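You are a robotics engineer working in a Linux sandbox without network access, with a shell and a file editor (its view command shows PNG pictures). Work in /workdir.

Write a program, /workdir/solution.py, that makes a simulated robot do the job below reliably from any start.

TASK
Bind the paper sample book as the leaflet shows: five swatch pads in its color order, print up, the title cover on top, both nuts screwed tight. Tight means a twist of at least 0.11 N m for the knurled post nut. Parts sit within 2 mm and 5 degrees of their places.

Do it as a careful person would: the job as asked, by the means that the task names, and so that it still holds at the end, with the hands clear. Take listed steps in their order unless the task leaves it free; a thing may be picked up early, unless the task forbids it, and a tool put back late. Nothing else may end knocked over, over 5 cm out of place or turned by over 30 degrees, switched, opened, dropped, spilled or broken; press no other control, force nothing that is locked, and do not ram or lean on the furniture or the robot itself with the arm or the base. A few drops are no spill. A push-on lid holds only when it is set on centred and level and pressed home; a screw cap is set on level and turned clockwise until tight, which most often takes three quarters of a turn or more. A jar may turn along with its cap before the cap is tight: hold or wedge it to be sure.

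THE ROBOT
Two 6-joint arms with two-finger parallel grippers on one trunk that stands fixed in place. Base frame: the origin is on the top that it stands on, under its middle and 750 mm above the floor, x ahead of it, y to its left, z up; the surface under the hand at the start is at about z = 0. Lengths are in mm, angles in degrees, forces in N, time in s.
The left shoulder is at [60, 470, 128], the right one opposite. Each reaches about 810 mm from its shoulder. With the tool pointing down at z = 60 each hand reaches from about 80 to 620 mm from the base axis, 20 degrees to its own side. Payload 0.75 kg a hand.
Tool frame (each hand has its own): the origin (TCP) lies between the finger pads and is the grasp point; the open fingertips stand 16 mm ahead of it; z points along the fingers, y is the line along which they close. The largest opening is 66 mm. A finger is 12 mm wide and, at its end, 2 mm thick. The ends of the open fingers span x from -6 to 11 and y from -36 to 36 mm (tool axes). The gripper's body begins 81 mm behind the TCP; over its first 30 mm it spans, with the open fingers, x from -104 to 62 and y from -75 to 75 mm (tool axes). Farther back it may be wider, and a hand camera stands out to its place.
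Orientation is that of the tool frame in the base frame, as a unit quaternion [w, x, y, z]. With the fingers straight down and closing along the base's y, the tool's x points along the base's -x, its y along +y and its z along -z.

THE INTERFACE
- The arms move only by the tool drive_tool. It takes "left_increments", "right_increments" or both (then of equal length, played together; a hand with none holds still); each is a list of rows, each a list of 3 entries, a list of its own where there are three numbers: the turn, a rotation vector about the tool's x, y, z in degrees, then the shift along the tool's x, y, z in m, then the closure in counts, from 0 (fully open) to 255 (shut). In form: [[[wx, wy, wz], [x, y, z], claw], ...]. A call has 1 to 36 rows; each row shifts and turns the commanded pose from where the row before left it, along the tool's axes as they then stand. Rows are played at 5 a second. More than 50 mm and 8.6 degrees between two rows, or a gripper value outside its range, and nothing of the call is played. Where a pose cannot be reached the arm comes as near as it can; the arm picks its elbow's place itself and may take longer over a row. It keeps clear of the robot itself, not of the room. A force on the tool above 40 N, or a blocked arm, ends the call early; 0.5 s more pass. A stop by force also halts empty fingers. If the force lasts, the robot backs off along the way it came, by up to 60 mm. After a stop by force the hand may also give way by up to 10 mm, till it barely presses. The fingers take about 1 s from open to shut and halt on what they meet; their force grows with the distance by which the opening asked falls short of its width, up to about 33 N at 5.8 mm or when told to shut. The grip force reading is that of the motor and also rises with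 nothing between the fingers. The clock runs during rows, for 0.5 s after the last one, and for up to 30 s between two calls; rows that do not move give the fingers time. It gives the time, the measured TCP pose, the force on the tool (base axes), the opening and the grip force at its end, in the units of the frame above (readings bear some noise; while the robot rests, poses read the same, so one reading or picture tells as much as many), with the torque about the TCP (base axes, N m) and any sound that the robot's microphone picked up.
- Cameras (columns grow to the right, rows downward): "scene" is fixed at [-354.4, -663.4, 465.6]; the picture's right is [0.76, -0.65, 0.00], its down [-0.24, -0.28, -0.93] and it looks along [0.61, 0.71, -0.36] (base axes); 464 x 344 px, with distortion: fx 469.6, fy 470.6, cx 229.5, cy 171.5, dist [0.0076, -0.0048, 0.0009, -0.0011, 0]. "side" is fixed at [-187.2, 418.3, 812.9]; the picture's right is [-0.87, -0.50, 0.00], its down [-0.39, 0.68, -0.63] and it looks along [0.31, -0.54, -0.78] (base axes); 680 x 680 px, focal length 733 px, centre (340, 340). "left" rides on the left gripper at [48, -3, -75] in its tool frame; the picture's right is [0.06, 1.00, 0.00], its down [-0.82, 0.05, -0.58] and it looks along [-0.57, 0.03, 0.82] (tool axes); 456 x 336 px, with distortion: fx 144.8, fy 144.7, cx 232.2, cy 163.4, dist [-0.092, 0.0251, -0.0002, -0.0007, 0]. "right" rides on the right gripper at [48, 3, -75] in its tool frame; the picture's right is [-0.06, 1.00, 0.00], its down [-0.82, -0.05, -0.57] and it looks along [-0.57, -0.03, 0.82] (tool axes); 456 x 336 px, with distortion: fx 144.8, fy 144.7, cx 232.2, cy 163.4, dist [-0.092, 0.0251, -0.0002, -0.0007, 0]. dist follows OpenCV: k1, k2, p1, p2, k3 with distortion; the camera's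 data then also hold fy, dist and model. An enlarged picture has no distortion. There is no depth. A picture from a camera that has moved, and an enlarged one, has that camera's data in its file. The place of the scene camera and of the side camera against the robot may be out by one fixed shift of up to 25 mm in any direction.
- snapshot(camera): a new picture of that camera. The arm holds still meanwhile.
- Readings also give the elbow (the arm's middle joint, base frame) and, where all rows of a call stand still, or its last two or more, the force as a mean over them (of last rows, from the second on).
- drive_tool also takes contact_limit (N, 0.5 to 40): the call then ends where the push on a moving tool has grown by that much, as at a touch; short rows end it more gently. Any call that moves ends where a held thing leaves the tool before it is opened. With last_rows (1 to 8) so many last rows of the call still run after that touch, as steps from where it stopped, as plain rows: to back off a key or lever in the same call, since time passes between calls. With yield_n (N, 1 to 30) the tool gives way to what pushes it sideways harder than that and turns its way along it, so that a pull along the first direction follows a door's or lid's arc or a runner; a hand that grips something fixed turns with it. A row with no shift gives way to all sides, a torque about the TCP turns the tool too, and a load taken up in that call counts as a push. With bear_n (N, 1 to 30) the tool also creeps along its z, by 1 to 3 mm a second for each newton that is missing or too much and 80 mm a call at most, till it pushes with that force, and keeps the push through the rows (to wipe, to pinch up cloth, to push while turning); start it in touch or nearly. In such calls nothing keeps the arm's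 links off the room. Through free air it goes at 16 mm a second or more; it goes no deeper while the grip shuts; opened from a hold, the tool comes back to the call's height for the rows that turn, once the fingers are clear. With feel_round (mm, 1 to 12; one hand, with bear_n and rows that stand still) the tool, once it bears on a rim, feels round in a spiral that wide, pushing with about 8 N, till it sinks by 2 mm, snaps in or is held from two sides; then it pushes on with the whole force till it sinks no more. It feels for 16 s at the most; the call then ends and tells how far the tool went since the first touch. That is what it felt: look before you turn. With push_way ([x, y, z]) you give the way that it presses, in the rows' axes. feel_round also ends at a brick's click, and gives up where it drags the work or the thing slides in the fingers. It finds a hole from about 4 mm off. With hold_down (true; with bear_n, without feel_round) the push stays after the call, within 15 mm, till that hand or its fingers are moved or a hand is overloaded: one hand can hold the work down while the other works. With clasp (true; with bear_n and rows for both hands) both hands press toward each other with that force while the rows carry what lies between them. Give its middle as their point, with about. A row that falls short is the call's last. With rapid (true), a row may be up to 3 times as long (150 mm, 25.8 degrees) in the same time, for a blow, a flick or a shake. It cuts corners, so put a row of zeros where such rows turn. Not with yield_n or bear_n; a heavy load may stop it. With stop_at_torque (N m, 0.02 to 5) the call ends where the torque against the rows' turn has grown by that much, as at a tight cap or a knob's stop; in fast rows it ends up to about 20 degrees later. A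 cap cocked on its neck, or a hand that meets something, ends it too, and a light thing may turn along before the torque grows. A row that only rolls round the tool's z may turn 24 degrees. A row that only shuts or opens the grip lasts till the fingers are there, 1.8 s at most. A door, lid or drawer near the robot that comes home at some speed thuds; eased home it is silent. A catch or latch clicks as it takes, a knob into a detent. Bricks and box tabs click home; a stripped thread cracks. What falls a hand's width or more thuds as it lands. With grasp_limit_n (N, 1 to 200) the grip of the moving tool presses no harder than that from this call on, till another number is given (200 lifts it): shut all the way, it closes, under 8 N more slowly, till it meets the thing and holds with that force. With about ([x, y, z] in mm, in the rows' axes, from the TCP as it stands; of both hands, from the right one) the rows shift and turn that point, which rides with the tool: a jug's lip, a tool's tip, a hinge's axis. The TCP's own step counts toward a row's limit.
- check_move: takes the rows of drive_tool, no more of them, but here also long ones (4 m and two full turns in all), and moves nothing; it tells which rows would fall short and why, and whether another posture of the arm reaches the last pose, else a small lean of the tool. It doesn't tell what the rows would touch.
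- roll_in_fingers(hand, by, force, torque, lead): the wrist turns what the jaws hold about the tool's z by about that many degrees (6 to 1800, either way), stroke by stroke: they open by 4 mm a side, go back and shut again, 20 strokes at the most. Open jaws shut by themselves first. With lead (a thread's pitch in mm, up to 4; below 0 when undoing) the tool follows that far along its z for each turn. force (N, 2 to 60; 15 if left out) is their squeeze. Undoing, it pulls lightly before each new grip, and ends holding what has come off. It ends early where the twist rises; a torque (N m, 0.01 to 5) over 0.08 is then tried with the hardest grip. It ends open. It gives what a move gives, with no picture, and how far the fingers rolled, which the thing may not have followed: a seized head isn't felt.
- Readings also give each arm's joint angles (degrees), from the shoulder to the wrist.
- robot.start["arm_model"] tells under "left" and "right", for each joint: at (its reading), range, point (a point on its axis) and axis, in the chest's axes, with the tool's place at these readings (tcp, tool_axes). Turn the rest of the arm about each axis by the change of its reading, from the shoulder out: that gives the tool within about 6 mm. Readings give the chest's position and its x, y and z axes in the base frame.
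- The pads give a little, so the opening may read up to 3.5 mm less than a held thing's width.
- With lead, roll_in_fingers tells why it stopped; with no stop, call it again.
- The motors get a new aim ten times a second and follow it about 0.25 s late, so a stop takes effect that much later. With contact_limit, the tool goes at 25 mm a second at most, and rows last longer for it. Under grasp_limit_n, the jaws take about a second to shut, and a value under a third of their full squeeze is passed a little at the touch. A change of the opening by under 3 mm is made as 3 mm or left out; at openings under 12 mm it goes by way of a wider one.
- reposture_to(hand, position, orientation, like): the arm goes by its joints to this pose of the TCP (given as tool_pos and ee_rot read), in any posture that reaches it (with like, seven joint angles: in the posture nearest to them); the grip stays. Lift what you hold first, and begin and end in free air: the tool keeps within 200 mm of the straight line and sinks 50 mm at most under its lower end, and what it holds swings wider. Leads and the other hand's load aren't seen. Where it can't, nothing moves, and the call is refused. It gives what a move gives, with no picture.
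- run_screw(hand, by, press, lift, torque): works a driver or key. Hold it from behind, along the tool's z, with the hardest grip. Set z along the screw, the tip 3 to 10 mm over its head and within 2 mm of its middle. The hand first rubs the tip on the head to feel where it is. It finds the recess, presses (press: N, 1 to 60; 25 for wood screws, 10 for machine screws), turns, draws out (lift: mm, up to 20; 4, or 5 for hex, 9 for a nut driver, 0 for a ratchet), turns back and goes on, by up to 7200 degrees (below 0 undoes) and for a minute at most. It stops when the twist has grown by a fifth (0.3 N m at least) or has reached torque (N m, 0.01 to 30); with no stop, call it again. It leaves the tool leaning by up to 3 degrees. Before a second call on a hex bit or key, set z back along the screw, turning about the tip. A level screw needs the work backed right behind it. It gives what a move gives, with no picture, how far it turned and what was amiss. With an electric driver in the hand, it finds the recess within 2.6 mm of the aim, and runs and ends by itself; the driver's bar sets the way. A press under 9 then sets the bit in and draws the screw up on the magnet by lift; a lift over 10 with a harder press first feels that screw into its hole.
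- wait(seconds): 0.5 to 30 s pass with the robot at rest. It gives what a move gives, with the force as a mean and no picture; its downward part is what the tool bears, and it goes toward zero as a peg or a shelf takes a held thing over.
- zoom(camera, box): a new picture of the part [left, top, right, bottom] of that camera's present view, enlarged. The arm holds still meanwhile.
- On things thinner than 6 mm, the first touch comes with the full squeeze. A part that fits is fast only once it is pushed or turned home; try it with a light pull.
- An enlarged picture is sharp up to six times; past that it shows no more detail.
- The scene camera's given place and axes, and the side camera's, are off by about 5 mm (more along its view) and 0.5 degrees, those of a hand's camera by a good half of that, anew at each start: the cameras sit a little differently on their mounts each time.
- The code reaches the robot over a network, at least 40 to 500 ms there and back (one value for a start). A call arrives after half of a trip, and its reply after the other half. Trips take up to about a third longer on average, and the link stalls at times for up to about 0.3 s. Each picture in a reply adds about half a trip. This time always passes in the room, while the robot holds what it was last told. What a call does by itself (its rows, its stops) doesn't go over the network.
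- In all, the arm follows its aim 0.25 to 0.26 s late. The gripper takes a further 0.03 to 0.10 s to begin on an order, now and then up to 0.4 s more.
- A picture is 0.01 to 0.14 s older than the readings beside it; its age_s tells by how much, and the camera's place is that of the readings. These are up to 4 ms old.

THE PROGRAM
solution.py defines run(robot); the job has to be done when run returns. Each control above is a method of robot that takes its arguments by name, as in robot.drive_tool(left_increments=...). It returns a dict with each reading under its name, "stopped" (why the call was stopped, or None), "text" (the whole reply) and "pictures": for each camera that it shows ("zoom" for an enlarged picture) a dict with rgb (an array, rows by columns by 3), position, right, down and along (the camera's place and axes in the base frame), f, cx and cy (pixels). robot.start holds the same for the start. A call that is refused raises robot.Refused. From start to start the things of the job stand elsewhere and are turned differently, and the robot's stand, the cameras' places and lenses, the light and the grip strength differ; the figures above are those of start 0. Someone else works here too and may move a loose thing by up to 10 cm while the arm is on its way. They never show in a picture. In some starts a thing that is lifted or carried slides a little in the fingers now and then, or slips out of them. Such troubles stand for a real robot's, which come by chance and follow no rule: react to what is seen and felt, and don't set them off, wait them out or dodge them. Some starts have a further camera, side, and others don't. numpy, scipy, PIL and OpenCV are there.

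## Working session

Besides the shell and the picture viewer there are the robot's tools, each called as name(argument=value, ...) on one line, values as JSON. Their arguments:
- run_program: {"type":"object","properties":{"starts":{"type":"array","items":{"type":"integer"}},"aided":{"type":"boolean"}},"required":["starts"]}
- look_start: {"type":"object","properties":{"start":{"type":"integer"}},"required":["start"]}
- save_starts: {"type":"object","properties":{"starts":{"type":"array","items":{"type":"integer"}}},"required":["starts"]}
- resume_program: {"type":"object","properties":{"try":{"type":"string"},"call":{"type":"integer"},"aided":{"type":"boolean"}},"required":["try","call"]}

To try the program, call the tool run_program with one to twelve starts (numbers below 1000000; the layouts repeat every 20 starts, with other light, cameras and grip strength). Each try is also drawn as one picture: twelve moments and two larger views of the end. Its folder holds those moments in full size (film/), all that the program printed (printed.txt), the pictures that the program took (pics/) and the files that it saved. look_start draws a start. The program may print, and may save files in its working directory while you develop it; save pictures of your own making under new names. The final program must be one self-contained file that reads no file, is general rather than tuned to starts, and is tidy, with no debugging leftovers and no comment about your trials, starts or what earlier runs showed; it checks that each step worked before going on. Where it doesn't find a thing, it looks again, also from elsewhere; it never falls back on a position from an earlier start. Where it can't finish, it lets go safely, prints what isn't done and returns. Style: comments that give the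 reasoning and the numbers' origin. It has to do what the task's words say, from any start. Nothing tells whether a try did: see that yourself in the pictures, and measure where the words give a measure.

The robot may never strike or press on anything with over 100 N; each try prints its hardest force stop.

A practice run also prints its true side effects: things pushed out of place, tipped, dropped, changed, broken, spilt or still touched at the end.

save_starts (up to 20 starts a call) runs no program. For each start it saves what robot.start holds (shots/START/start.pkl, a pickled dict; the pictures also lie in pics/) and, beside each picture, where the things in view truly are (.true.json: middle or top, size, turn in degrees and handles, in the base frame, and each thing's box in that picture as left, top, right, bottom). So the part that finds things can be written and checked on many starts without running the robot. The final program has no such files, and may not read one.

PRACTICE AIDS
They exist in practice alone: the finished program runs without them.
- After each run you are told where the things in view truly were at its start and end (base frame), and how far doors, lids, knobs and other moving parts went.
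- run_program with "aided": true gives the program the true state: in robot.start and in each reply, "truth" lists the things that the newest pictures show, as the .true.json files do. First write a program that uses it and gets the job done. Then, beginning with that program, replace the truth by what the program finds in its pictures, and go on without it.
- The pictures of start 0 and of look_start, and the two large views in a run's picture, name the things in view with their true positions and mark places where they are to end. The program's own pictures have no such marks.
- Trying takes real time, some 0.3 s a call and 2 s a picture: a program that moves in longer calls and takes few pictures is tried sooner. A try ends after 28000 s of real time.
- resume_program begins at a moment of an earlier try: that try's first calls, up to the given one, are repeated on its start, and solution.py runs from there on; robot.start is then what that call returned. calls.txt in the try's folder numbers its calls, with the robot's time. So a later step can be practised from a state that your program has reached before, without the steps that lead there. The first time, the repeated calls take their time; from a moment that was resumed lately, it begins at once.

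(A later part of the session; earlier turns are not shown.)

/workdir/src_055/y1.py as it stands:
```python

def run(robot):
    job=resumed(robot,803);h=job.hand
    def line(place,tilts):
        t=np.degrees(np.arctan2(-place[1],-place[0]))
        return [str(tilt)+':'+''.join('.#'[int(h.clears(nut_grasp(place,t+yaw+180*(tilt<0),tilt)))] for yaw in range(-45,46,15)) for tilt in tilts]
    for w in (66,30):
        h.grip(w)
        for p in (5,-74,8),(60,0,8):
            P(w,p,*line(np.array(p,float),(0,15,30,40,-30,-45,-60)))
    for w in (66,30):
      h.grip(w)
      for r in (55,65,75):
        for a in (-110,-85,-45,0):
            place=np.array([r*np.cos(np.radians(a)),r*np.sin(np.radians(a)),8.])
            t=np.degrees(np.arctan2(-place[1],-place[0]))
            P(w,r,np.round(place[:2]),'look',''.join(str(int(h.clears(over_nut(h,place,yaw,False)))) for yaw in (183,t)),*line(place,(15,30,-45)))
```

```bash
cd /workdir && ls && cmp solution.py solution_clean_ctx10.py; cat src/f_nut.py
```

```text
__pycache__
all.sh
c1.py
dv.py
e1.py
e2.py
e3.py
e4.py
e5.py
e6.py
ed.py
err.pkl
explib.py
f1.py
f2.py
final.py
kin0.py
lg.py
m1.py
m2.pkl
m2.py
m3.npy
m3.py
m4.py
mk.sh
mkres.py
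mkres2.py
mont.py
pics
runs
s1.py
s2.py
s3.py
s4.py
s5.py
s6.py
s7.py
shots
sol_full.py
solution.py
solution_clean_ctx10.py
solution_clean_ctx9.py
src
src_046
src_047
src_055
src_ctx3
src_ctx5
src_ctx6
src_ctx7
src_ctx8
st.py
start0
summ.py
t1.py
t10.py
t11.py
t12.py
t13.py
t14.py
t15.py
t16.py
t17.py
t18.py
t19.py
t2.py
t20.py
t21.py
t22.py
t23.py
t24.py
t25.py
t26.py
t3.py
t30.py
t31.py
t32.py
t33.py
t34.py
t35.py
t36.py
t37.py
t38.py
t39.py
t4.py
t40.py
t41.py
t42.py
t43.py
t44.py
t45.py
t46.py
t47.py
t48.py
t49.py
t5.py
t50.py
t51.py
t6.py
t7.py
t8.py
t9.py
tints.pkl
tr.sh
u1.py
u2.py
u3.py
u4.py
u5.py
u6.py
u7.py
u8.py
u9.py
v
vis0.py


# ---------------------------------------------------------------- the nuts

NUT_IN_TOOL = np.array([2.2, 0, 12.5])      # on the axis of the last joint; the fingertips stay 3.5 mm clear


def nut_grasp(place, yaw, tilt=0):
    return pointing_down(place, yaw, tilt) @ pose(-NUT_IN_TOOL)


def bore_heading(nut):
    return np.degrees(np.arctan2(-nut[1, 2], -nut[0, 2]))


def is_lying(nut):
    return abs(nut[2, 2]) < 0.7


def over_nut(hand, place, yaw, end_on):
    """A free pose for looking at a nut, or None; from 20 mm further back along its axis a lying one shows an end."""
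    T = hand.within_reach(pointing_down(place + (0, 0, 80), yaw) @ pose((20 * end_on, 0, 0)))
    from_stand = unit(place * [1, 1, 0])
    return next(filter(hand.clears, (pose(from_stand * way) @ T for way in (0, 20, 40))), None)


def examine_nut(hand, place, yaw, spotter):
    """Finds the nut near a place from above, and which end its bore is at. Returns its pose, or None."""
    sides, found = [(yaw + turn, False) for turn in (0, 40, -40)], None
    for _ in range(8):
        if not sides:
            break
        yaw, end_on = sides.pop(0)
        station = over_nut(hand, place, yaw, end_on)
        if station is None:
            continue
        hand.travel(station)
        spots = spotter(hand.look(tag='nutwide'))
        if not spots:
            continue
        last, place = place, min(spots, key=lambda spot: np.linalg.norm(spot - place))
        P('  spot', place, len(spots))  #DEV
        if np.linalg.norm((place - last)[:2]) > 20:
            sides.insert(0, (yaw, False))
            continue
        view = hand.look_closely(place, 'nut')
        nut = fit_nut(view, place)
        if nut is None:
            continue
        if apply(inverse(nut), view.camera[:3, 3])[2] > 0:
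            nut = nut @ OTHER_END
        found, place = nut if shows_bore(view, nut) else nut @ OTHER_END, nut[:3, 3]
        sides = [(bore_heading(nut) + turn, True) for turn in (0, 180) if is_lying(nut) and not end_on]
    return found


def free_grip(hand, place, yaws):
    """The first grip on a nut, as (yaw, tilt), for which there is room; or None.

    Close to the robot's stand the gripper has to lean away from it, and the fingers to close along its foot."""
    grips = [(yaw, 0) for yaw in yaws]
    for yaw in np.degrees(np.arctan2(place[1], place[0])) + np.array([0, -15, 15]):
        grips += [(yaw + 180, 15), (yaw, -30)]
    return next(((yaw, tilt) for yaw, tilt in grips if hand.clears(nut_grasp(place, yaw, tilt), tilt == 0)), None)


def take_nut(hand, nut, yaw, tilt):
    """Grips a nut, with a last look from close by. Returns its pose in the fingers."""
    grasp = nut_grasp(nut[:3, 3], yaw, tilt)
    roomy = hand.clears(grasp, run_up=True)
    hand.travel(raised(grasp, 30))
    if roomy:
        hand.hover(grasp, 18, [NUT_IN_TOOL], 2.0)
    seen = fit_nut(hand.look_closely(nut[:3, 3], 'nutnear'), nut[:3, 3])
    P('  near', None if seen is None else (seen - nut)[:3, 3], roomy)  #DEV
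    if seen is None or np.linalg.norm((seen - nut)[:3, 3]) > 15:
        raise Trouble("the nut has moved")
    grasp = nut_grasp(seen[:3, 3], yaw, tilt)
    if roomy:
        hand.sink(hand.hover(grasp, 18, [NUT_IN_TOOL], 1.0))
    else:
        for height in (18, 9, 0):       # good to 3 mm, which will do for carrying it
            hand.move(raised(grasp, height), step=10)
            P('    in', apply(inverse(grasp), hand.at[:3, 3]), hand.force)  #DEV
    held = inverse(hand.at) @ pose(seen[:3, 3], nut[:3, :3])
    held[1, 3] = 0
    hand.shut_on("nut", 16.5, hand.HARDEST)     # it is 18 mm across and 14 mm long
    hand.rise()
    return held


class Post:
    """A post as one hand finds it in the posture for screwing (another posture shifts it by millimetres).

    A nut rests 3.3 mm deep on the post, and is home at 7.7 mm, after six turns."""

    STROKE = 180
    PRESS = 4                       # N: the arm's scatter would else lift the book out of its nest, which is 3 mm deep
    RUNNING = 0.09                  # N m: over a free nut's 0.02, under the 0.12 to 0.25 at which the fingers slip
    TIGHT, AIM = 0.11, 0.135        # the task's twist, and the same with a margin

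    def __init__(self, book, hand, hole):
        self.hand, self.length = hand, POST_HEIGHT - book.height
        if hand not in book.measured:
            book.look_at(hand)
        book.pose_for(hand)
        hand.travel(self.station(book, hand, hole))
        self.view = hand.look(tag='top')
        ends = book.post_ends(hand, self.view)
        self.tip, self.bend = ends @ pose(hole), hand.bend.copy()
        self.upright = pose(turn=(ends @ book.grasp(hand))[:3, :3])
        self.nut = track_nut(hand.look_closely(self.tip[:3, 3], 'bare'), raised(self.tip, 1.5))
        if self.nut is None:
            self.tip = self.tip @ pose(find_tip(hand, self.tip))

    @staticmethod
    def station(book, hand, hole):
        """The tool's pose for looking at a post."""
        return book.as_seen_by(hand) @ pose(hole + [0, 0, POST_HEIGHT + 43], book.grasp(hand)[:3, :3])

    def depth(self, nut):
        return -apply(inverse(self.tip) @ nut, BORE)[2]

    def set_nut(self, held):
        """Sets a held nut on the post, and starts its thread before letting go."""
        hand = self.hand
        hand.bend = self.bend.copy()

        def on_tip():
            return pose(self.tip[:3, 3]) @ self.upright @ pose(-apply(held, BORE))

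        hand.travel(raised(on_tip(), 30))
        for _ in range(4):
            held = hand.holding_nut(held)
            hand.hover(on_tip(), 26, apply(held, [BORE]), 1.0)      # from here the tip shows beside the nut
            self.tip = self.tip @ pose(find_tip(hand, self.tip))
            hand.sink(hand.hover(on_tip(), 4, apply(held, [BORE]), 0.5), 5)
            hand.shake_toward(raised(on_tip(), -7))
            held = hand.holding_nut(held)
            P('  on post', self.depth(hand.at @ held), apply(inverse(self.tip) @ hand.at @ held, BORE), hand.force)  #DEV
            mouth = apply(inverse(self.tip) @ hand.at @ held, BORE)
            if mouth[2] < -1.8 and np.linalg.norm(mouth[:2]) < 2.5:
                hand.taken_at, self.nut = None, hand.at @ held
                hand.roll(120, self.PRESS)
                return
            hand.ease_off()
            hand.roll(-60)      # in case the thread has caught all the same
            hand.move(raised(hand.at, 30))
        raise Trouble("the nut's bore missed the post")

    def open(self):
        self.hand.ease_off()
        self.hand.grip(34)

    def regrip(self, ahead=0):
        """Opens, turns back, and brings the last joint's axis onto the post's for the next grip."""
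        hand = self.hand
        self.open()
        back = self.upright @ pose(turn=(0, 0, ahead - 45))
        goal = pose((*self.nut[:2, 3], self.tip[2, 3] - self.length + FINGERTIP + 3)) @ back
        if hand.at[2, 3] > goal[2, 3] + 15:
            hand.travel(raised(goal, 18))
        else:
            hand.roll((hand.joints_for(goal) - hand.q)[5] * np.sign(hand.axes[5] @ hand.tool[:3, 2]))
        nut = track_nut(hand.look_closely(self.nut[:3, 3], 'open'), self.nut)
        if nut is None:
            raise Trouble("the nut is not on the post")
        self.nut = pose(nut[:3, 3])
        goal[:2, 3] += (nut[:3, 3] - apply(goal, NUT_IN_TOOL))[:2]
        P('  nut at', nut[:3, 3], 'depth', self.depth(nut), 'in tool', (inverse(hand.at) @ nut)[:3, 3])  #DEV
        off = apply(hand.at, NUT_IN_TOOL) - apply(goal, NUT_IN_TOOL)
        if not (hand.run_in and np.linalg.norm(off[:2]) < 1.5 and abs(off[2]) < 2.5):
            hand.move(raised(hand.at, max(26 - off[2], 0)))     # run-ups swing wider than the fingers' room
            hand.sink(hand.hover(goal, 16, [NUT_IN_TOOL], 0.7))
            hand.ease_off()
            P('  centred', off, apply(hand.at, NUT_IN_TOOL) - apply(goal, NUT_IN_TOOL))  #DEV

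    def torques(self, count, press=None):
        """Turns on in steps of 3 degrees, which add 0.02 N m each once the nut is down; reads the torque after each."""
        for _ in range(count):
            if self.hand.roll(3, press):
                break
            yield self.hand.reply[self.hand.hand + "_moment"][2]

    def tighten(self, friction):
        """Steps on with one grip. Gives the twist that was surely reached: the mean of the last few readings,
        less three times the scatter of that mean (0.025 N m for a single reading)."""
        readings, sure = [], 0.0
        for torque in self.torques(15, self.PRESS / 2):
            readings.insert(0, torque - friction)
            count = np.arange(len(readings)) + 1
            sure = max(sure, np.max(np.cumsum(readings) / count - 0.075 / np.sqrt(count)))
            if sure > self.AIM:
                break
        P('  twists', np.array(readings[::-1]), sure, friction, self.hand.width)  #DEV
        return sure

    def screw(self):
        """Runs the nut down in half turns, and tightens it till the wrist reads enough torque."""
        hand, down, twist, grips = self.hand, False, 0.0, 0
        self.regrip()
        friction = np.mean(list(self.torques(8)))       # the joint's own, as the fingers are open
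        for _ in range(36):
            # How well the fingers hold on the knurl changes with a period of 45 degrees, so each grip is placed anew.
            self.regrip(17 * grips % 45 if down else 0)
            hand.grip(0, hand.HARDEST)
            if not down:
                q = hand.q[5]  #DEV
                stopped = hand.roll(self.STROKE, self.PRESS, stop_at_torque=self.RUNNING)
                down = stopped and self.depth(self.nut) > self.length - 2
                P('  roll', hand.q[5] - q, 'M', hand.reply[hand.hand + '_moment'][2], hand.width, hand.reply[hand.hand + '_grip_force'], (hand.reply['stopped'] or '')[:70])  #DEV
                continue
            reached = self.tighten(friction)
            down, twist = reached > self.RUNNING / 2, max(twist, reached)
            grips += down
            if twist > self.AIM or (twist > self.TIGHT and grips > 5):
                self.open()
                hand.look_closely(self.nut[:3, 3], 'end')  #DEV
                print("A nut is screwed down with at least %.2f N m." % twist)
                return hand.let_go()
        raise Trouble("the nut does not get tight")
```

```bash
cd /workdir && cat src/b_arm.py
```

```text
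class Trouble(Exception):
    """A step did not work; the caller may try it another way."""


# ---------------------------------------------------------------- one arm

class Arm:
    """Moves one arm. All poses here are as its motors read them.

    Each joint trails its command by a friction band, and breaks loose in jumps of 0.2 to 0.6 degrees
    (1 to 3 mm at the tool). So the command is set ahead of the goal by the lag that the joint showed
    last, and exact places are reached with a short run-up, on which the joints slide instead of jump.
    """

    JOINTS = [0, 1, 3, 4, 5, 6]                             # the third of the seven readings is no joint
    BAND = np.array([0.16, 1.15, 0.4, 0.12, 0.22, 0.2])     # half the friction band, measured (degrees)
    SAG = np.array([0, -1.3, -0.3, 0, 0, 0])                # the band's middle, from the arm's weight
    RUN_UP = np.array([0.8, 3.4, 1.8, 1.3, -1.6, 1.5])      # wider than the bands; signs as in a descent
    EASE = [1, 1, 0.65, 0.35, 0.12, 0, 0, 0]                # a run-up, row by row
    SHOULDER = np.arange(6) == 1
    STIFFNESS = 3300.0                                      # the shoulder's, in N mm for a degree
    OPENING = 66.0

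    def __init__(self, robot, hand):
        self.robot, self.hand = robot, hand
        model = robot.start["arm_model"][hand]
        chest = np.array(robot.start["chest position"])
        self.zero = np.array(model["at"])[self.JOINTS]
        self.limits = np.array(model["range"])[self.JOINTS]
        self.points = np.array(model["point"])[self.JOINTS] + chest
        self.axes = unit(np.array(model["axis"])[self.JOINTS])
        self.tool = pose(np.array(model["tcp"]) + chest,
                         Rotation.from_matrix(np.array(model["tool_axes"]).T).as_matrix())
        self.shoulder = self.points[1]
        self.side = np.sign(self.shoulder[1])
        self.claw = 0
        self.bend = np.zeros(6)             # by so much the joints truly stand off their readings
        self.read(robot.start)
        self.aim = self.q.copy()            # the joints' command, as far as it is known
        self.middle = np.zeros(6)           # command minus reading in the middle of the friction band
        self.run_in = False                 # whether a run-up has shown the band's lower edge at this place

    def read(self, reply):
        w, x, y, z = reply[self.hand + "_ee_rot"]
        self.as_read = pose(reply[self.hand + "_tool_pos"], Rotation.from_quat([x, y, z, w]).as_matrix())
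        # The joint readings have only 0.1 degrees (0.9 mm at the tool), the tool's place is finer.
        self.q = self.solve(self.as_read, np.array(reply[self.hand + "_joint angles"])[self.JOINTS], bent=False)
        self.width = reply[self.hand + "_gripper_width"]
        self.force = np.array(reply[self.hand + "_wrist_force"])
        self.reply, self.rested = reply, False

    @property
    def at(self):
        return self.forward(self.q)

    def chain(self, q, bent=True):
        """The tool's pose at these joint angles, and how it changes for a degree of each joint."""
        T, axes, points = np.eye(4), [], []
        turns = Rotation.from_rotvec(self.axes * (q - self.zero)[:, None], degrees=True).as_matrix()
        for axis, point, R in zip(self.axes, self.points, turns):
            axes.append(T[:3, :3] @ axis)
            points.append(apply(T, point))
            T = T @ pose(point - R @ point, R)
        T = T @ self.tool
        if bent:
            T[:3, :3] = pose(turn=self.bend @ axes)[:3, :3] @ T[:3, :3]
        return T, np.vstack([np.radians(np.cross(axes, T[:3, 3] - points)).T, np.transpose(axes)])

    def forward(self, q, bent=True):
        return self.chain(q, bent)[0]

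    def solve(self, T, q, bent=True):
        q = np.array(q, float)
        for _ in range(60):
            now, J = self.chain(q, bent)
            miss = difference(T, now)
            if np.abs(miss).max() < 1e-3:
                break
            step = np.linalg.solve(J.T @ J + 1e-4 * np.eye(6), J.T @ miss)
            q += step / max(1, np.abs(step).max() / 20)
        return q

    def joints_for(self, T):
        """Joint angles for a pose, elbow up, or None if it is out of reach.

        The margins leave room for the friction bands, and keep the elbow off its stretched place."""
        toward = T[:3, 3] - self.shoulder
        swing = -self.side * np.degrees(np.arctan2(toward[1], toward[0]))
        q = np.array([swing, 15, 80, 0, 80, 0])
        q[5] = (turn_of(inverse(self.forward(q)) @ T)[2]) * np.sign(self.axes[5] @ self.tool[:3, 2])
        q = self.solve(T, q)
        q[5] = (q[5] + 180) % 360 - 180
        margin = np.array([4, 4, 14, 4, 4, 4])
        inside = np.all((q > self.limits[:, 0] + margin) & (q < self.limits[:, 1] - margin))
        return q if inside and np.abs(difference(T, self.forward(q))).max() < 0.1 else None

    def reaches(self, *poses):
        return all(self.joints_for(T) is not None for T in poses)

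    def row(self, start, end):
        step = inverse(self.forward(start, bent=False)) @ self.forward(end, bent=False)
        return [turn_of(step).tolist(), (step[:3, 3] / 1000).tolist(), int(self.claw)]

    def rows(self, path):
        """The rows that take the command through these joint angles, each with the angles at its end."""
        last = self.aim
        for q in path:
            way = difference(self.forward(q), self.forward(last))
            turn = max(np.linalg.norm(way[3:]), abs(q[5] - last[5]))
            count = 1 + int(max(np.linalg.norm(way[:3]) / 46, turn / 8))    # a row's limits
            for end in np.linspace(last, q, count + 1)[1:]:
                yield self.row(last, end), end
                last = end

    def play(self, path, **options):
        """Sends a list of joint commands. Returns why the call was stopped, or None."""
        steps = list(self.rows(path))
        for first in range(0, len(steps), 36):
            rows, ends = zip(*steps[first:first + 36])
            self.read(self.robot.drive_tool(**{self.hand + "_increments": list(rows)}, **options))
            self.aim = ends[-1]
            if self.reply["stopped"] or "out of reach" in self.reply["text"]:
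                self.lose_aim()
                return self.reply["stopped"] or "it fell short"
        return None

    def play_through(self, path):
        stopped = self.play(path)
        if stopped:
            raise Trouble("the %s arm was stopped: %s" % (self.hand, stopped))

    def lose_aim(self):
        """After a move that the robot ended or made by itself the command is near the reading."""
        self.aim, self.middle, self.run_in = self.q.copy(), self.SAG.copy(), False

    def line(self, goal, step):
        """Joint angles along the straight way from here to a pose, starting and ending gently."""
        end = self.joints_for(goal)
        if end is None:
            raise Trouble("the %s arm cannot reach %s" % (self.hand, np.round(goal[:3, 3])))
        way = difference(goal, self.at)
        turn = max(np.abs(end - self.q)[3:].max(), np.linalg.norm(way[3:]))
        count = int(np.ceil(max(np.linalg.norm(way[:3]) / step, turn / 6.5))) + 2
        speed = np.minimum(np.minimum(np.arange(count) + 1, count - np.arange(count)), 2)
        path = []
        for part in np.cumsum(speed) / speed.sum():
            between = self.q + part * (end - self.q)
            T = self.forward(between)
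            T[:3, 3] = goal[:3, 3] - (1 - part) * way[:3]
            path.append(self.solve(T, between))
        return path

    def move(self, goal, step=35):
        """Drives straight to a pose in free air, each joint's command ahead by its lag; learns the lags anew."""
        commands, start, last = [], self.q.copy(), self.q
        way = np.clip((self.aim - self.q - self.middle) / self.BAND, -1, 1)
        for q in self.line(goal, step):
            way = np.clip(way + (q - last) / 0.1, -1, 1)
            commands.append(q + self.middle + way * self.BAND)
            last = q
        self.play_through(commands + commands[-1:])
        sliding = (np.abs(way) == 1) & ((self.q - start) * way > 0.5)
        self.middle[sliding] = (self.aim - self.q - way * self.BAND)[sliding]
        self.run_in = False

    def run_up(self, goal, joints, gain):
        """Backs the chosen joints off and slides them to their goal; learns from what they miss it by.

        All commands end in the middle of their bands, where the next rows' scatter moves the joints least."""
        side = joints * np.sign(self.RUN_UP) * self.BAND
        rest = np.where(joints, goal, self.q) + self.middle
        self.play_through([rest + side - joints * self.RUN_UP * part for part in self.EASE] + [rest])
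        self.middle += gain * joints * (goal - self.q)

    def hover(self, goal, height, points, tolerance):
        """Comes to rest so far over a pose that the shoulder joint alone can bring the tool down to it.

        points (tool frame) are to arrive within the tolerance, sideways. The wrist joints make up for what
        the big joints miss, as their levers are short. Each run-up scatters by about 0.4 mm, so it is
        repeated till one is good. Returns the shoulder's angle at the pose."""
        q = self.solve(goal, self.q)
        above = q + self.SHOULDER * height / self.chain(q)[1][2, 1]

        def misses(wrist=(0, 0, 0)):
            there = self.forward(np.where(self.SHOULDER, q, self.q + np.r_[0, 0, 0, wrist]))
            return (apply(there, points) - apply(goal, points))[:, :2]

        def too_high():
            return np.min(apply(self.at, points)[:, 2] - apply(goal, points)[:, 2]) - height

        if np.abs(difference(self.forward(above), self.at)).max() > 6:
            self.move(raised(self.forward(above), 10))
        for attempt in range(24):
            gain = max(1 / (1 + attempt), 0.3)
            nudge = least_squares(lambda x: np.r_[misses(x).ravel(), 0.1 * x], np.zeros(3)).x
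            if not (self.run_in and -1.5 < too_high() < 2.5 and np.abs(nudge).max() < 0.9):
                self.run_up(above, np.ones(6, bool), gain)
                self.run_in = True
            elif np.linalg.norm(misses(), axis=1).max() > tolerance * (1 + attempt / 24):
                need = np.abs(nudge) / [1, 1, 3]        # the last joint's lever is the shortest
                self.run_up(self.q + np.r_[0, 0, 0, nudge], np.r_[0, 0, 0, need] > 0.4 * need.max(), gain)
            else:
                break
        self.note('hover', attempt, np.linalg.norm(misses(), axis=1).max(), too_high())  #DEV
        return q[1]

    def turn_shoulder(self, angle, rows=1):
        end = np.where(self.SHOULDER, angle + self.middle + np.sign(angle - self.q[1]) * self.BAND, self.aim)
        self.play_through([*np.linspace(self.aim, end, rows + 1)[1:], end])

    def sink(self, angle, further=0.0):
        """Lowers the tool by the shoulder joint alone, in one row, to that angle and so many mm further."""
        self.turn_shoulder(angle - further / self.chain(self.q)[1][2, 1])

    def shake_toward(self, goal, width=1.0):
        """Leans toward a near pose that something may block, while the wrist circles and comes to rest.

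        The arm's spring is 0.75 N for each mm that the goal lies beyond the block; the circles are 2 mm wide."""
        q = self.solve(goal, self.q)
        rest = q + self.middle + np.sign(q - self.q) * self.BAND * [0, 1, 1, 0, 0, 0]
        phase = np.radians(72 * np.arange(12))[:, None]
        circles = np.c_[np.zeros((12, 3)), 0.9 * np.cos(phase), 0.9 * np.sin(phase), 1.2 * np.sin(0.7 * phase)]
        self.play_through(rest + width * circles * np.clip(np.linspace(2, 0, 12), 0, 1)[:, None])

    def touch_down(self, goal):
        """Lowers the tool toward a pose that may be 10 mm out, till it meets something; then eases off.

        A folded arm is stiff (4 N/mm), so the force tells; a stretched one is soft, and stays behind its command."""
        forces = []
        for height in range(12, -15, -3):
            q = self.solve(raised(goal, height), self.q)
            self.play_through([q + self.middle + np.sign(q - self.q) * self.BAND] * 2)
            forces.append(self.force[2])
            P('    touch', height, self.at[2, 3] - goal[2, 3], self.force)  #DEV
            if height < 9 and (self.at[2, 3] - goal[2, 3] > height + 4.5 or forces[-1] > np.median(forces) + 5):
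                break
        self.ease_off()

    def ease_off(self):
        """Takes the arm's push off a thing, but does not turn it back."""
        self.play_through([np.r_[(self.q + self.middle)[:5], self.aim[5]]])

    def roll(self, by, press=None, **options):
        """Turns the last joint, clockwise from above, and bears down with so many N meanwhile.

        Returns why the call was stopped, or None."""
        start, joint = self.aim.copy(), (np.arange(6) == 5) * np.sign(self.axes[5] @ self.tool[:3, 2])
        if press is not None:
            lever = -np.degrees(self.chain(self.q)[1][2, 1])
            start[1] = self.q[1] + self.middle[1] + self.BAND[1] + press * lever / self.STIFFNESS
        count = max(int(np.ceil(abs(by) / (8 if press is None else 5))), 1)     # a stop comes two rows late
        return self.play(np.linspace(start, start + by * joint, 1 + count)[1:], **options)

    def level(self, thing):
        """Corrects the bend of the wrist by a thing (tool frame) that is known to lie level."""
        for _ in range(2):
            T, J = self.chain(self.q)
            turn = np.degrees(np.cross((T @ thing)[:3, 2], (0, 0, 1)))
            self.bend[3:5] += np.linalg.lstsq(J[3:5, 3:5], turn[:2], rcond=0.1)[0]

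    def grip(self, width, force=None):
        """Sets the opening, or shuts (width 0) with that force."""
        self.claw = round(255 * (1 - width / self.OPENING))
        self.play([self.aim] * 3, **({"grasp_limit_n": force} if force else {}))

    def note(self, *a):  #DEV
        if hasattr(self.robot, 'calls'): self.robot.note(*a)  #DEV
```

```bash
cd /workdir && cat src/d_hand.py; cat src/y1.py
```

```text
# ---------------------------------------------------------------- a hand with its camera

class Hand(Arm):
    """Things are measured in the tool frame and at close range, where the arm's own errors drop out."""

    NEAR = (70, 0, 396, 240)        # the part of the picture that shows a whole pad, in the fingers or under them
    CLEAR = 115.0                   # the TCP's height: posts 65, fingertips 16, sag and a pivoted load 34
    PARKED = (270, 270, 230, 90)    # x, y to its own side, z, yaw: out of the other arm's way, looking inward
    OFF_STAND = 80                  # up to this angle of the first joint the gripper can turn beside the robot's stand
    PAD_FORCE = 25                  # holds a pad against the 5 N pushes that bring it down the posts
    HARDEST = 200
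    ASKEW = 9                       # a part that leans more is not flat, and not far down the posts either

    def __init__(self, robot, hand):
        super().__init__(robot, hand)
        picture = robot.start["pictures"][hand]
        axes = Rotation.from_matrix(np.transpose([picture["right"], picture["down"], picture["along"]]))
        self.mount = inverse(self.as_read) @ pose(picture["position"], axes.as_matrix())
        self.mount_known = self.bend_known = False
        self.lens, self.gains = picture, (1, 1, 1)
        self.taken_at = None        # the joint angles at which its load was picked up

    def look(self, box=NEAR, tag=None):
        """An enlarged picture, with the fingers masked out."""
        if not self.rested:
            self.read(self.robot.wait(seconds=0.5))
            self.rested = True
        self.note(tag, self.q.copy(), self.bend.copy(), self.mount.copy(), self.width)  #DEV
        picture = self.robot.zoom(camera=self.hand, box=list(box))["pictures"]["zoom"]
        if not self.mount_known:
            # The camera sits some 3 mm off its given place; its own fingers show by how much.
            fit = Fit(View(picture, self.mount), fingers(self.width), np.eye(4), [4, 4, 4, 0.01, 0.01, 0.01])
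            if fit.count > 130:     # of some 200 points on their edges
                self.mount, self.mount_known = inverse(fit.T) @ self.mount, True
        view = View(picture, self.at @ self.mount, self.gains)
        margin = 1.5 if self.mount_known else 6
        for finger in fingers(self.width - 2 * margin):
            view.hide(apply(self.at, finger.corners + [margin, 0, margin]))
        return view

    def look_closely(self, point, tag=None):
        """The sharpest enlargement (six times) round a point."""
        lens, seen = self.lens, apply(inverse(self.at @ self.mount), point)
        slope = seen[:2] / seen[2]
        slope *= 1 + np.polyval([0.025, -0.092, 0], slope @ slope)      # the lens's k2 and k1
        size = np.array(lens["rgb"].shape[1::-1])
        corner = np.clip(lens["f"] * slope + [lens["cx"], lens["cy"]] - size / 12, 0, size * 5 / 6)
        return self.look(np.round(np.r_[corner, corner + size / 6]).astype(int).tolist(), tag)

    def levelled(self, T):
        """Takes a measured thing to lie level, which shows the wrist's bend; gives the thing's pose anew."""
        thing = inverse(self.at) @ T
        if lean(T) < (3.5 if self.bend_known else 12):      # from one posture to another it changes by 2 degrees
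            self.level(thing)
            self.bend_known = True
        return self.at @ thing

    def station(self, x, y, z, yaw, tilt=0):
        """A pose that is given for the left hand, and mirrored for the right one."""
        return pointing_down((x, y * self.side, z), yaw * self.side, tilt)

    def distance_to(self, place):
        return np.linalg.norm((place - self.shoulder)[:2])

    def gets_to(self, T):
        return self.reaches(T, raised(T, self.CLEAR - T[2, 3]))

    def within_reach(self, T):
        """A pose for looking, drawn toward the shoulder if need be: a far thing's first sighting is rough."""
        inward = unit((self.shoulder - T[:3, 3]) * [1, 1, 0])
        return next(filter(self.gets_to, (pose(inward * way) @ T for way in range(0, 61, 10))), T)

    def off_stand(self, q):
        return np.r_[min(q[0], self.OFF_STAND), q[1:]]

    def clears(self, T, run_up=False):
        """Whether the tool can travel to a pose, and make a run-up there, without meeting the robot's own stand."""
        above, there = self.joints_for(raised(T, self.CLEAR - T[2, 3])), self.joints_for(raised(T, -8))
        if above is None or there is None:
            return False
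        swung = self.solve(raised(T, 10), there) - 1.3 * run_up * self.RUN_UP
        path = [self.q, *np.linspace(self.off_stand(self.q), self.off_stand(above), 4), above, swung, there]
        rows = [self.row(start, end) for start, end in zip(path, path[1:])]
        return "fall short" not in self.robot.check_move(**{self.hand + "_increments": rows})["text"]

    def travel(self, goal):
        """Goes to a pose; further sideways only at a height where the fingers and their load clear the posts."""
        way = difference(goal, self.at)
        far, turned = np.linalg.norm(way[:2]) > 12, np.linalg.norm(way[3:]) > 10
        if far or turned:
            self.rise()
            above = self.within_reach(raised(goal, max(self.CLEAR - goal[2, 3], 0)))
            for q in self.q, self.joints_for(above):
                if turned and q is not None and q[0] > self.OFF_STAND + 1:
                    self.move(self.forward(self.off_stand(q)))
            if goal[2, 3] < self.CLEAR - 12:
                self.move(above)
        self.move(goal, step=35 if far or self.at[2, 3] > 150 else 15)

    def rise(self, height=CLEAR):
        way = self.CLEAR - self.at[2, 3]
        if way > 12 and not self.reaches(raised(self.at, way)):
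            # A stretched arm rises by its shoulder alone: drawing in at this height would sweep the posts.
            self.turn_shoulder(self.q[1] + way / self.chain(self.q)[1][2, 1], rows=8)
        way = height - self.at[2, 3]
        if way > 12:
            self.move(self.within_reach(raised(self.at, way)), step=15)

    def park(self):
        goal = self.station(*self.PARKED)
        if np.abs(difference(goal, self.at)).max() > 15:
            self.travel(goal)

    def shut_on(self, name, width, force):
        """Shuts the fingers on a thing of that width; the pads give, so the opening reads up to 3.5 mm less."""
        self.grip(0, force)
        self.taken_at = self.q.copy()
        P('  grip', self.width, self.reply[self.hand + '_grip_force'])  #DEV
        if not max(width - 5, 1) < self.width < width + 4:
            raise Trouble("the fingers missed the " + name)

    def release(self):
        self.taken_at = None
        if self.claw == 255:
            self.grip(min(self.width + 20, self.OPENING))

    def let_go(self):
        """Puts a load back where it came from, and rises with open fingers."""
        if self.taken_at is not None and np.abs(self.q - self.taken_at).max() > 0.5:
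            self.grip(0)        # if the load has slipped out, the fingers now shut
            try:
                if self.width > 1:
                    self.rise(self.CLEAR + 30)      # it may hang askew
                    self.set_down(self.forward(self.taken_at))
            except Trouble as trouble:
                print("While putting a thing back:", trouble)
        self.release()
        if abs(self.at[2, 1]) > 0.3:        # one finger lies under the thing
            self.move(self.within_reach(backed(self.at, 40)), step=15)
        self.rise()
        if self.claw:
            self.grip(self.OPENING)

    def set_down(self, goal):
        self.travel(raised(goal, 14))
        self.touch_down(goal)
        self.release()

    def holding(self, part, guess):
        """The pose of a part in the fingers (tool frame); it may have slid or pivoted since the guess."""
        if self.width > part.size[1] - 5:
            view = self.look(tag='held')
            for slid in ((0, 0), (8, 0), (-8, 0), (0, 12), (0, -12), (0, 25), (0, -25)):
                start = self.at @ pose((slid[0], 0, 0)) @ guess @ pose(turn=(0, slid[1], 0))
                fit = Fit(view, part.body, start, [5, 2, 4, 2, 6, 2])
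                fit = Fit(view, part.body + part.holes, fit.T, [3] * 6, Fit.NARROW)
                # The cover's holes can be lighter than itself; then only their contrast shows.
                holes_fit = share_on_edges(view, part.holes, fit.T) > 0.4 or contrast_of_holes(view, fit.T) > 0.3
                P('      try', fit.share, share_on_edges(view, part.holes, fit.T), contrast_of_holes(view, fit.T))  #DEV
                if fit.share > 0.7 and holes_fit:
                    P('    held', fit.share, difference(inverse(self.at) @ fit.T, guess), self.width)  #DEV
                    return inverse(self.at) @ fit.T
        raise Trouble("the %s is not in the fingers" % part.name)

    def holding_nut(self, guess):
        """The same for an upright nut."""
        if self.width > 2 * NUT_RADIUS - 5:
            nut = track_nut(self.look_closely(apply(self.at, guess[:3, 3]), 'heldnut'), self.at @ guess)
            if nut is not None:
                P('    heldnut', (inverse(self.at) @ nut)[:3, 3], lean(nut), self.width)  #DEV
                return inverse(self.at) @ nut
        raise Trouble("the nut is not in the fingers")

    def first_reached(self, poses):
        return next(filter(self.gets_to, poses), poses[0])

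    def locate(self, part, T, grasps, steepest=40):
        """Finds a part near pose T, from 52 mm before one of these grasps (poses in the frame of its face).

        Returns the pose of the face in view, and whether that is the printed one."""
        for _ in range(6):
            righting = max(lean(T) - steepest, 0) * unit(np.cross(T[:3, 2], (0, 0, 1)) + 1e-9)
            facing = pose(T[:3, 3], righting) @ pose(turn=T[:3, :3])
            self.travel(self.within_reach(backed(self.first_reached(facing @ grasps), 52)))
            view = self.look(tag='part')
            found, plain = find_part(view, part, facing)
            if found is None:
                break
            if plain:
                found = Fit(view, part.body + part.holes, found, [3] * 6, (4, 2.5, 2.5)).T
            printed = shows_print(view, part, found)
            found = self.levelled(found)
            change, T = difference(found, T), found
            P('  part', change, plain, printed, lean(T))  #DEV
            if plain and np.linalg.norm(change[:3]) < 16 and np.linalg.norm(change[3:]) < 12:
                return T, printed
        raise Trouble("the %s is not where it was seen" % part.name)

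    def pick(self, part, T, grasp):
        """Finds a part that lies flat near pose T, and grips it. Returns its pose in the fingers."""
        # In the last joint's gap of 18 degrees the fingers have to turn the part a little.
        grasps = [pose(turn=(0, 0, turn)) @ grasp for turn in (0, 10, -10)]
        for _ in range(3):
            T, printed = self.locate(part, T, grasps)
            if not printed or lean(T) > self.ASKEW:
                break
            angle = self.hover(self.first_reached(T @ grasps), 14, HOLES * [1, 0, 0], 1.5)
            fit = Fit(self.look(tag='still'), part.body, T, [4, 4, 4, 2, 2, 3])     # someone may have moved it
            P('  still', fit.share, difference(fit.T, T))  #DEV
            if fit.share > 0.65 and np.linalg.norm(difference(fit.T, T)[:2]) < 5:
                self.sink(angle, T[2, 3] - fit.T[2, 3])
                self.shut_on(part.name, part.size[1], self.PAD_FORCE)
                return inverse(grasp)
        raise Trouble("the %s does not lie as it did" % part.name)

    def seize(self, part, T, grasps, width):
        """Grips a part in any pose, coming along the tool's axis. Returns its pose in the fingers."""
        goal = self.first_reached(T @ grasps)
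        self.travel(backed(goal, 36))
        fit = best_fit(self.look(tag='seize'), part.body, T, [9, 9, 9, 4, 4, 4])      # the arm's errors change with its posture
        P('  seize', fit.share, difference(fit.T, T))  #DEV
        if fit.share < 0.6:
            raise Trouble("the %s does not lie as it did" % part.name)
        goal = fit.T @ inverse(T) @ goal
        self.grip(min(width + 14, self.OPENING))
        for way in (18, 9, 0):
            self.move(backed(goal, way), step=10)
            P('    in', apply(inverse(goal), self.at[:3, 3]), self.force)  #DEV
        held = inverse(self.at) @ fit.T
        self.shut_on(part.name, width, self.PAD_FORCE)
        return held

    def drag(self, T, way):
        """Draws a part that lies at pose T so far aside, with both fingertips pressed on its middle line."""
        from_tips = pose((-4.7, 0, -FINGERTIP))
        tool = self.first_reached([pointing_down(T[:3, 3], heading(T) + turn) @ from_tips for turn in (90, -90)])
        self.travel(raised(tool, 14))
        self.touch_down(tool)
        pressed = raised(self.at, -7)
        self.move(pressed)
        self.move(pose(way) @ pressed, step=6)
        P('  dragged', difference(self.at, pressed), self.force)  #DEV
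        self.rise()

def nuts(robot):
    r=robot.snapshot(camera='right');P('TRUE',[(t['centre'],t['yaw'],t['tilt']) for t in r['truth'] if 'nut' in t['name'] and 'centre' in t])
def run(robot):
    job=resumed(robot,803)
    for h in job.hands:
        job.use(h);h.travel(h.station(*h.PARKED));h.gains=h.look().white_balance();job.book.look_at(h)
    R,L=job.hands
    for taker,new in (L,(20,72)),(R,(8,-78)),(R,(-25,-85)),(R,(30,-105)),(R,(60,-50)),(L,(72,0)),(R,None):
        P('FETCH',taker.hand)
        job.insist(lambda again: job.fetch_nut(taker, job.find_nuts()[0]))
        nuts(robot)
        if new:
            h=job.hand;place=np.array([*new,7.]);grip=free_grip(h,place,[job.across]);P('PUT',new,grip)
            try: h.set_down(nut_grasp(place,*grip))
            except Exception as e: P('PUT FAILED',e)
            h.let_go();nuts(robot)
    job.hand.let_go();job.hand.park()
```

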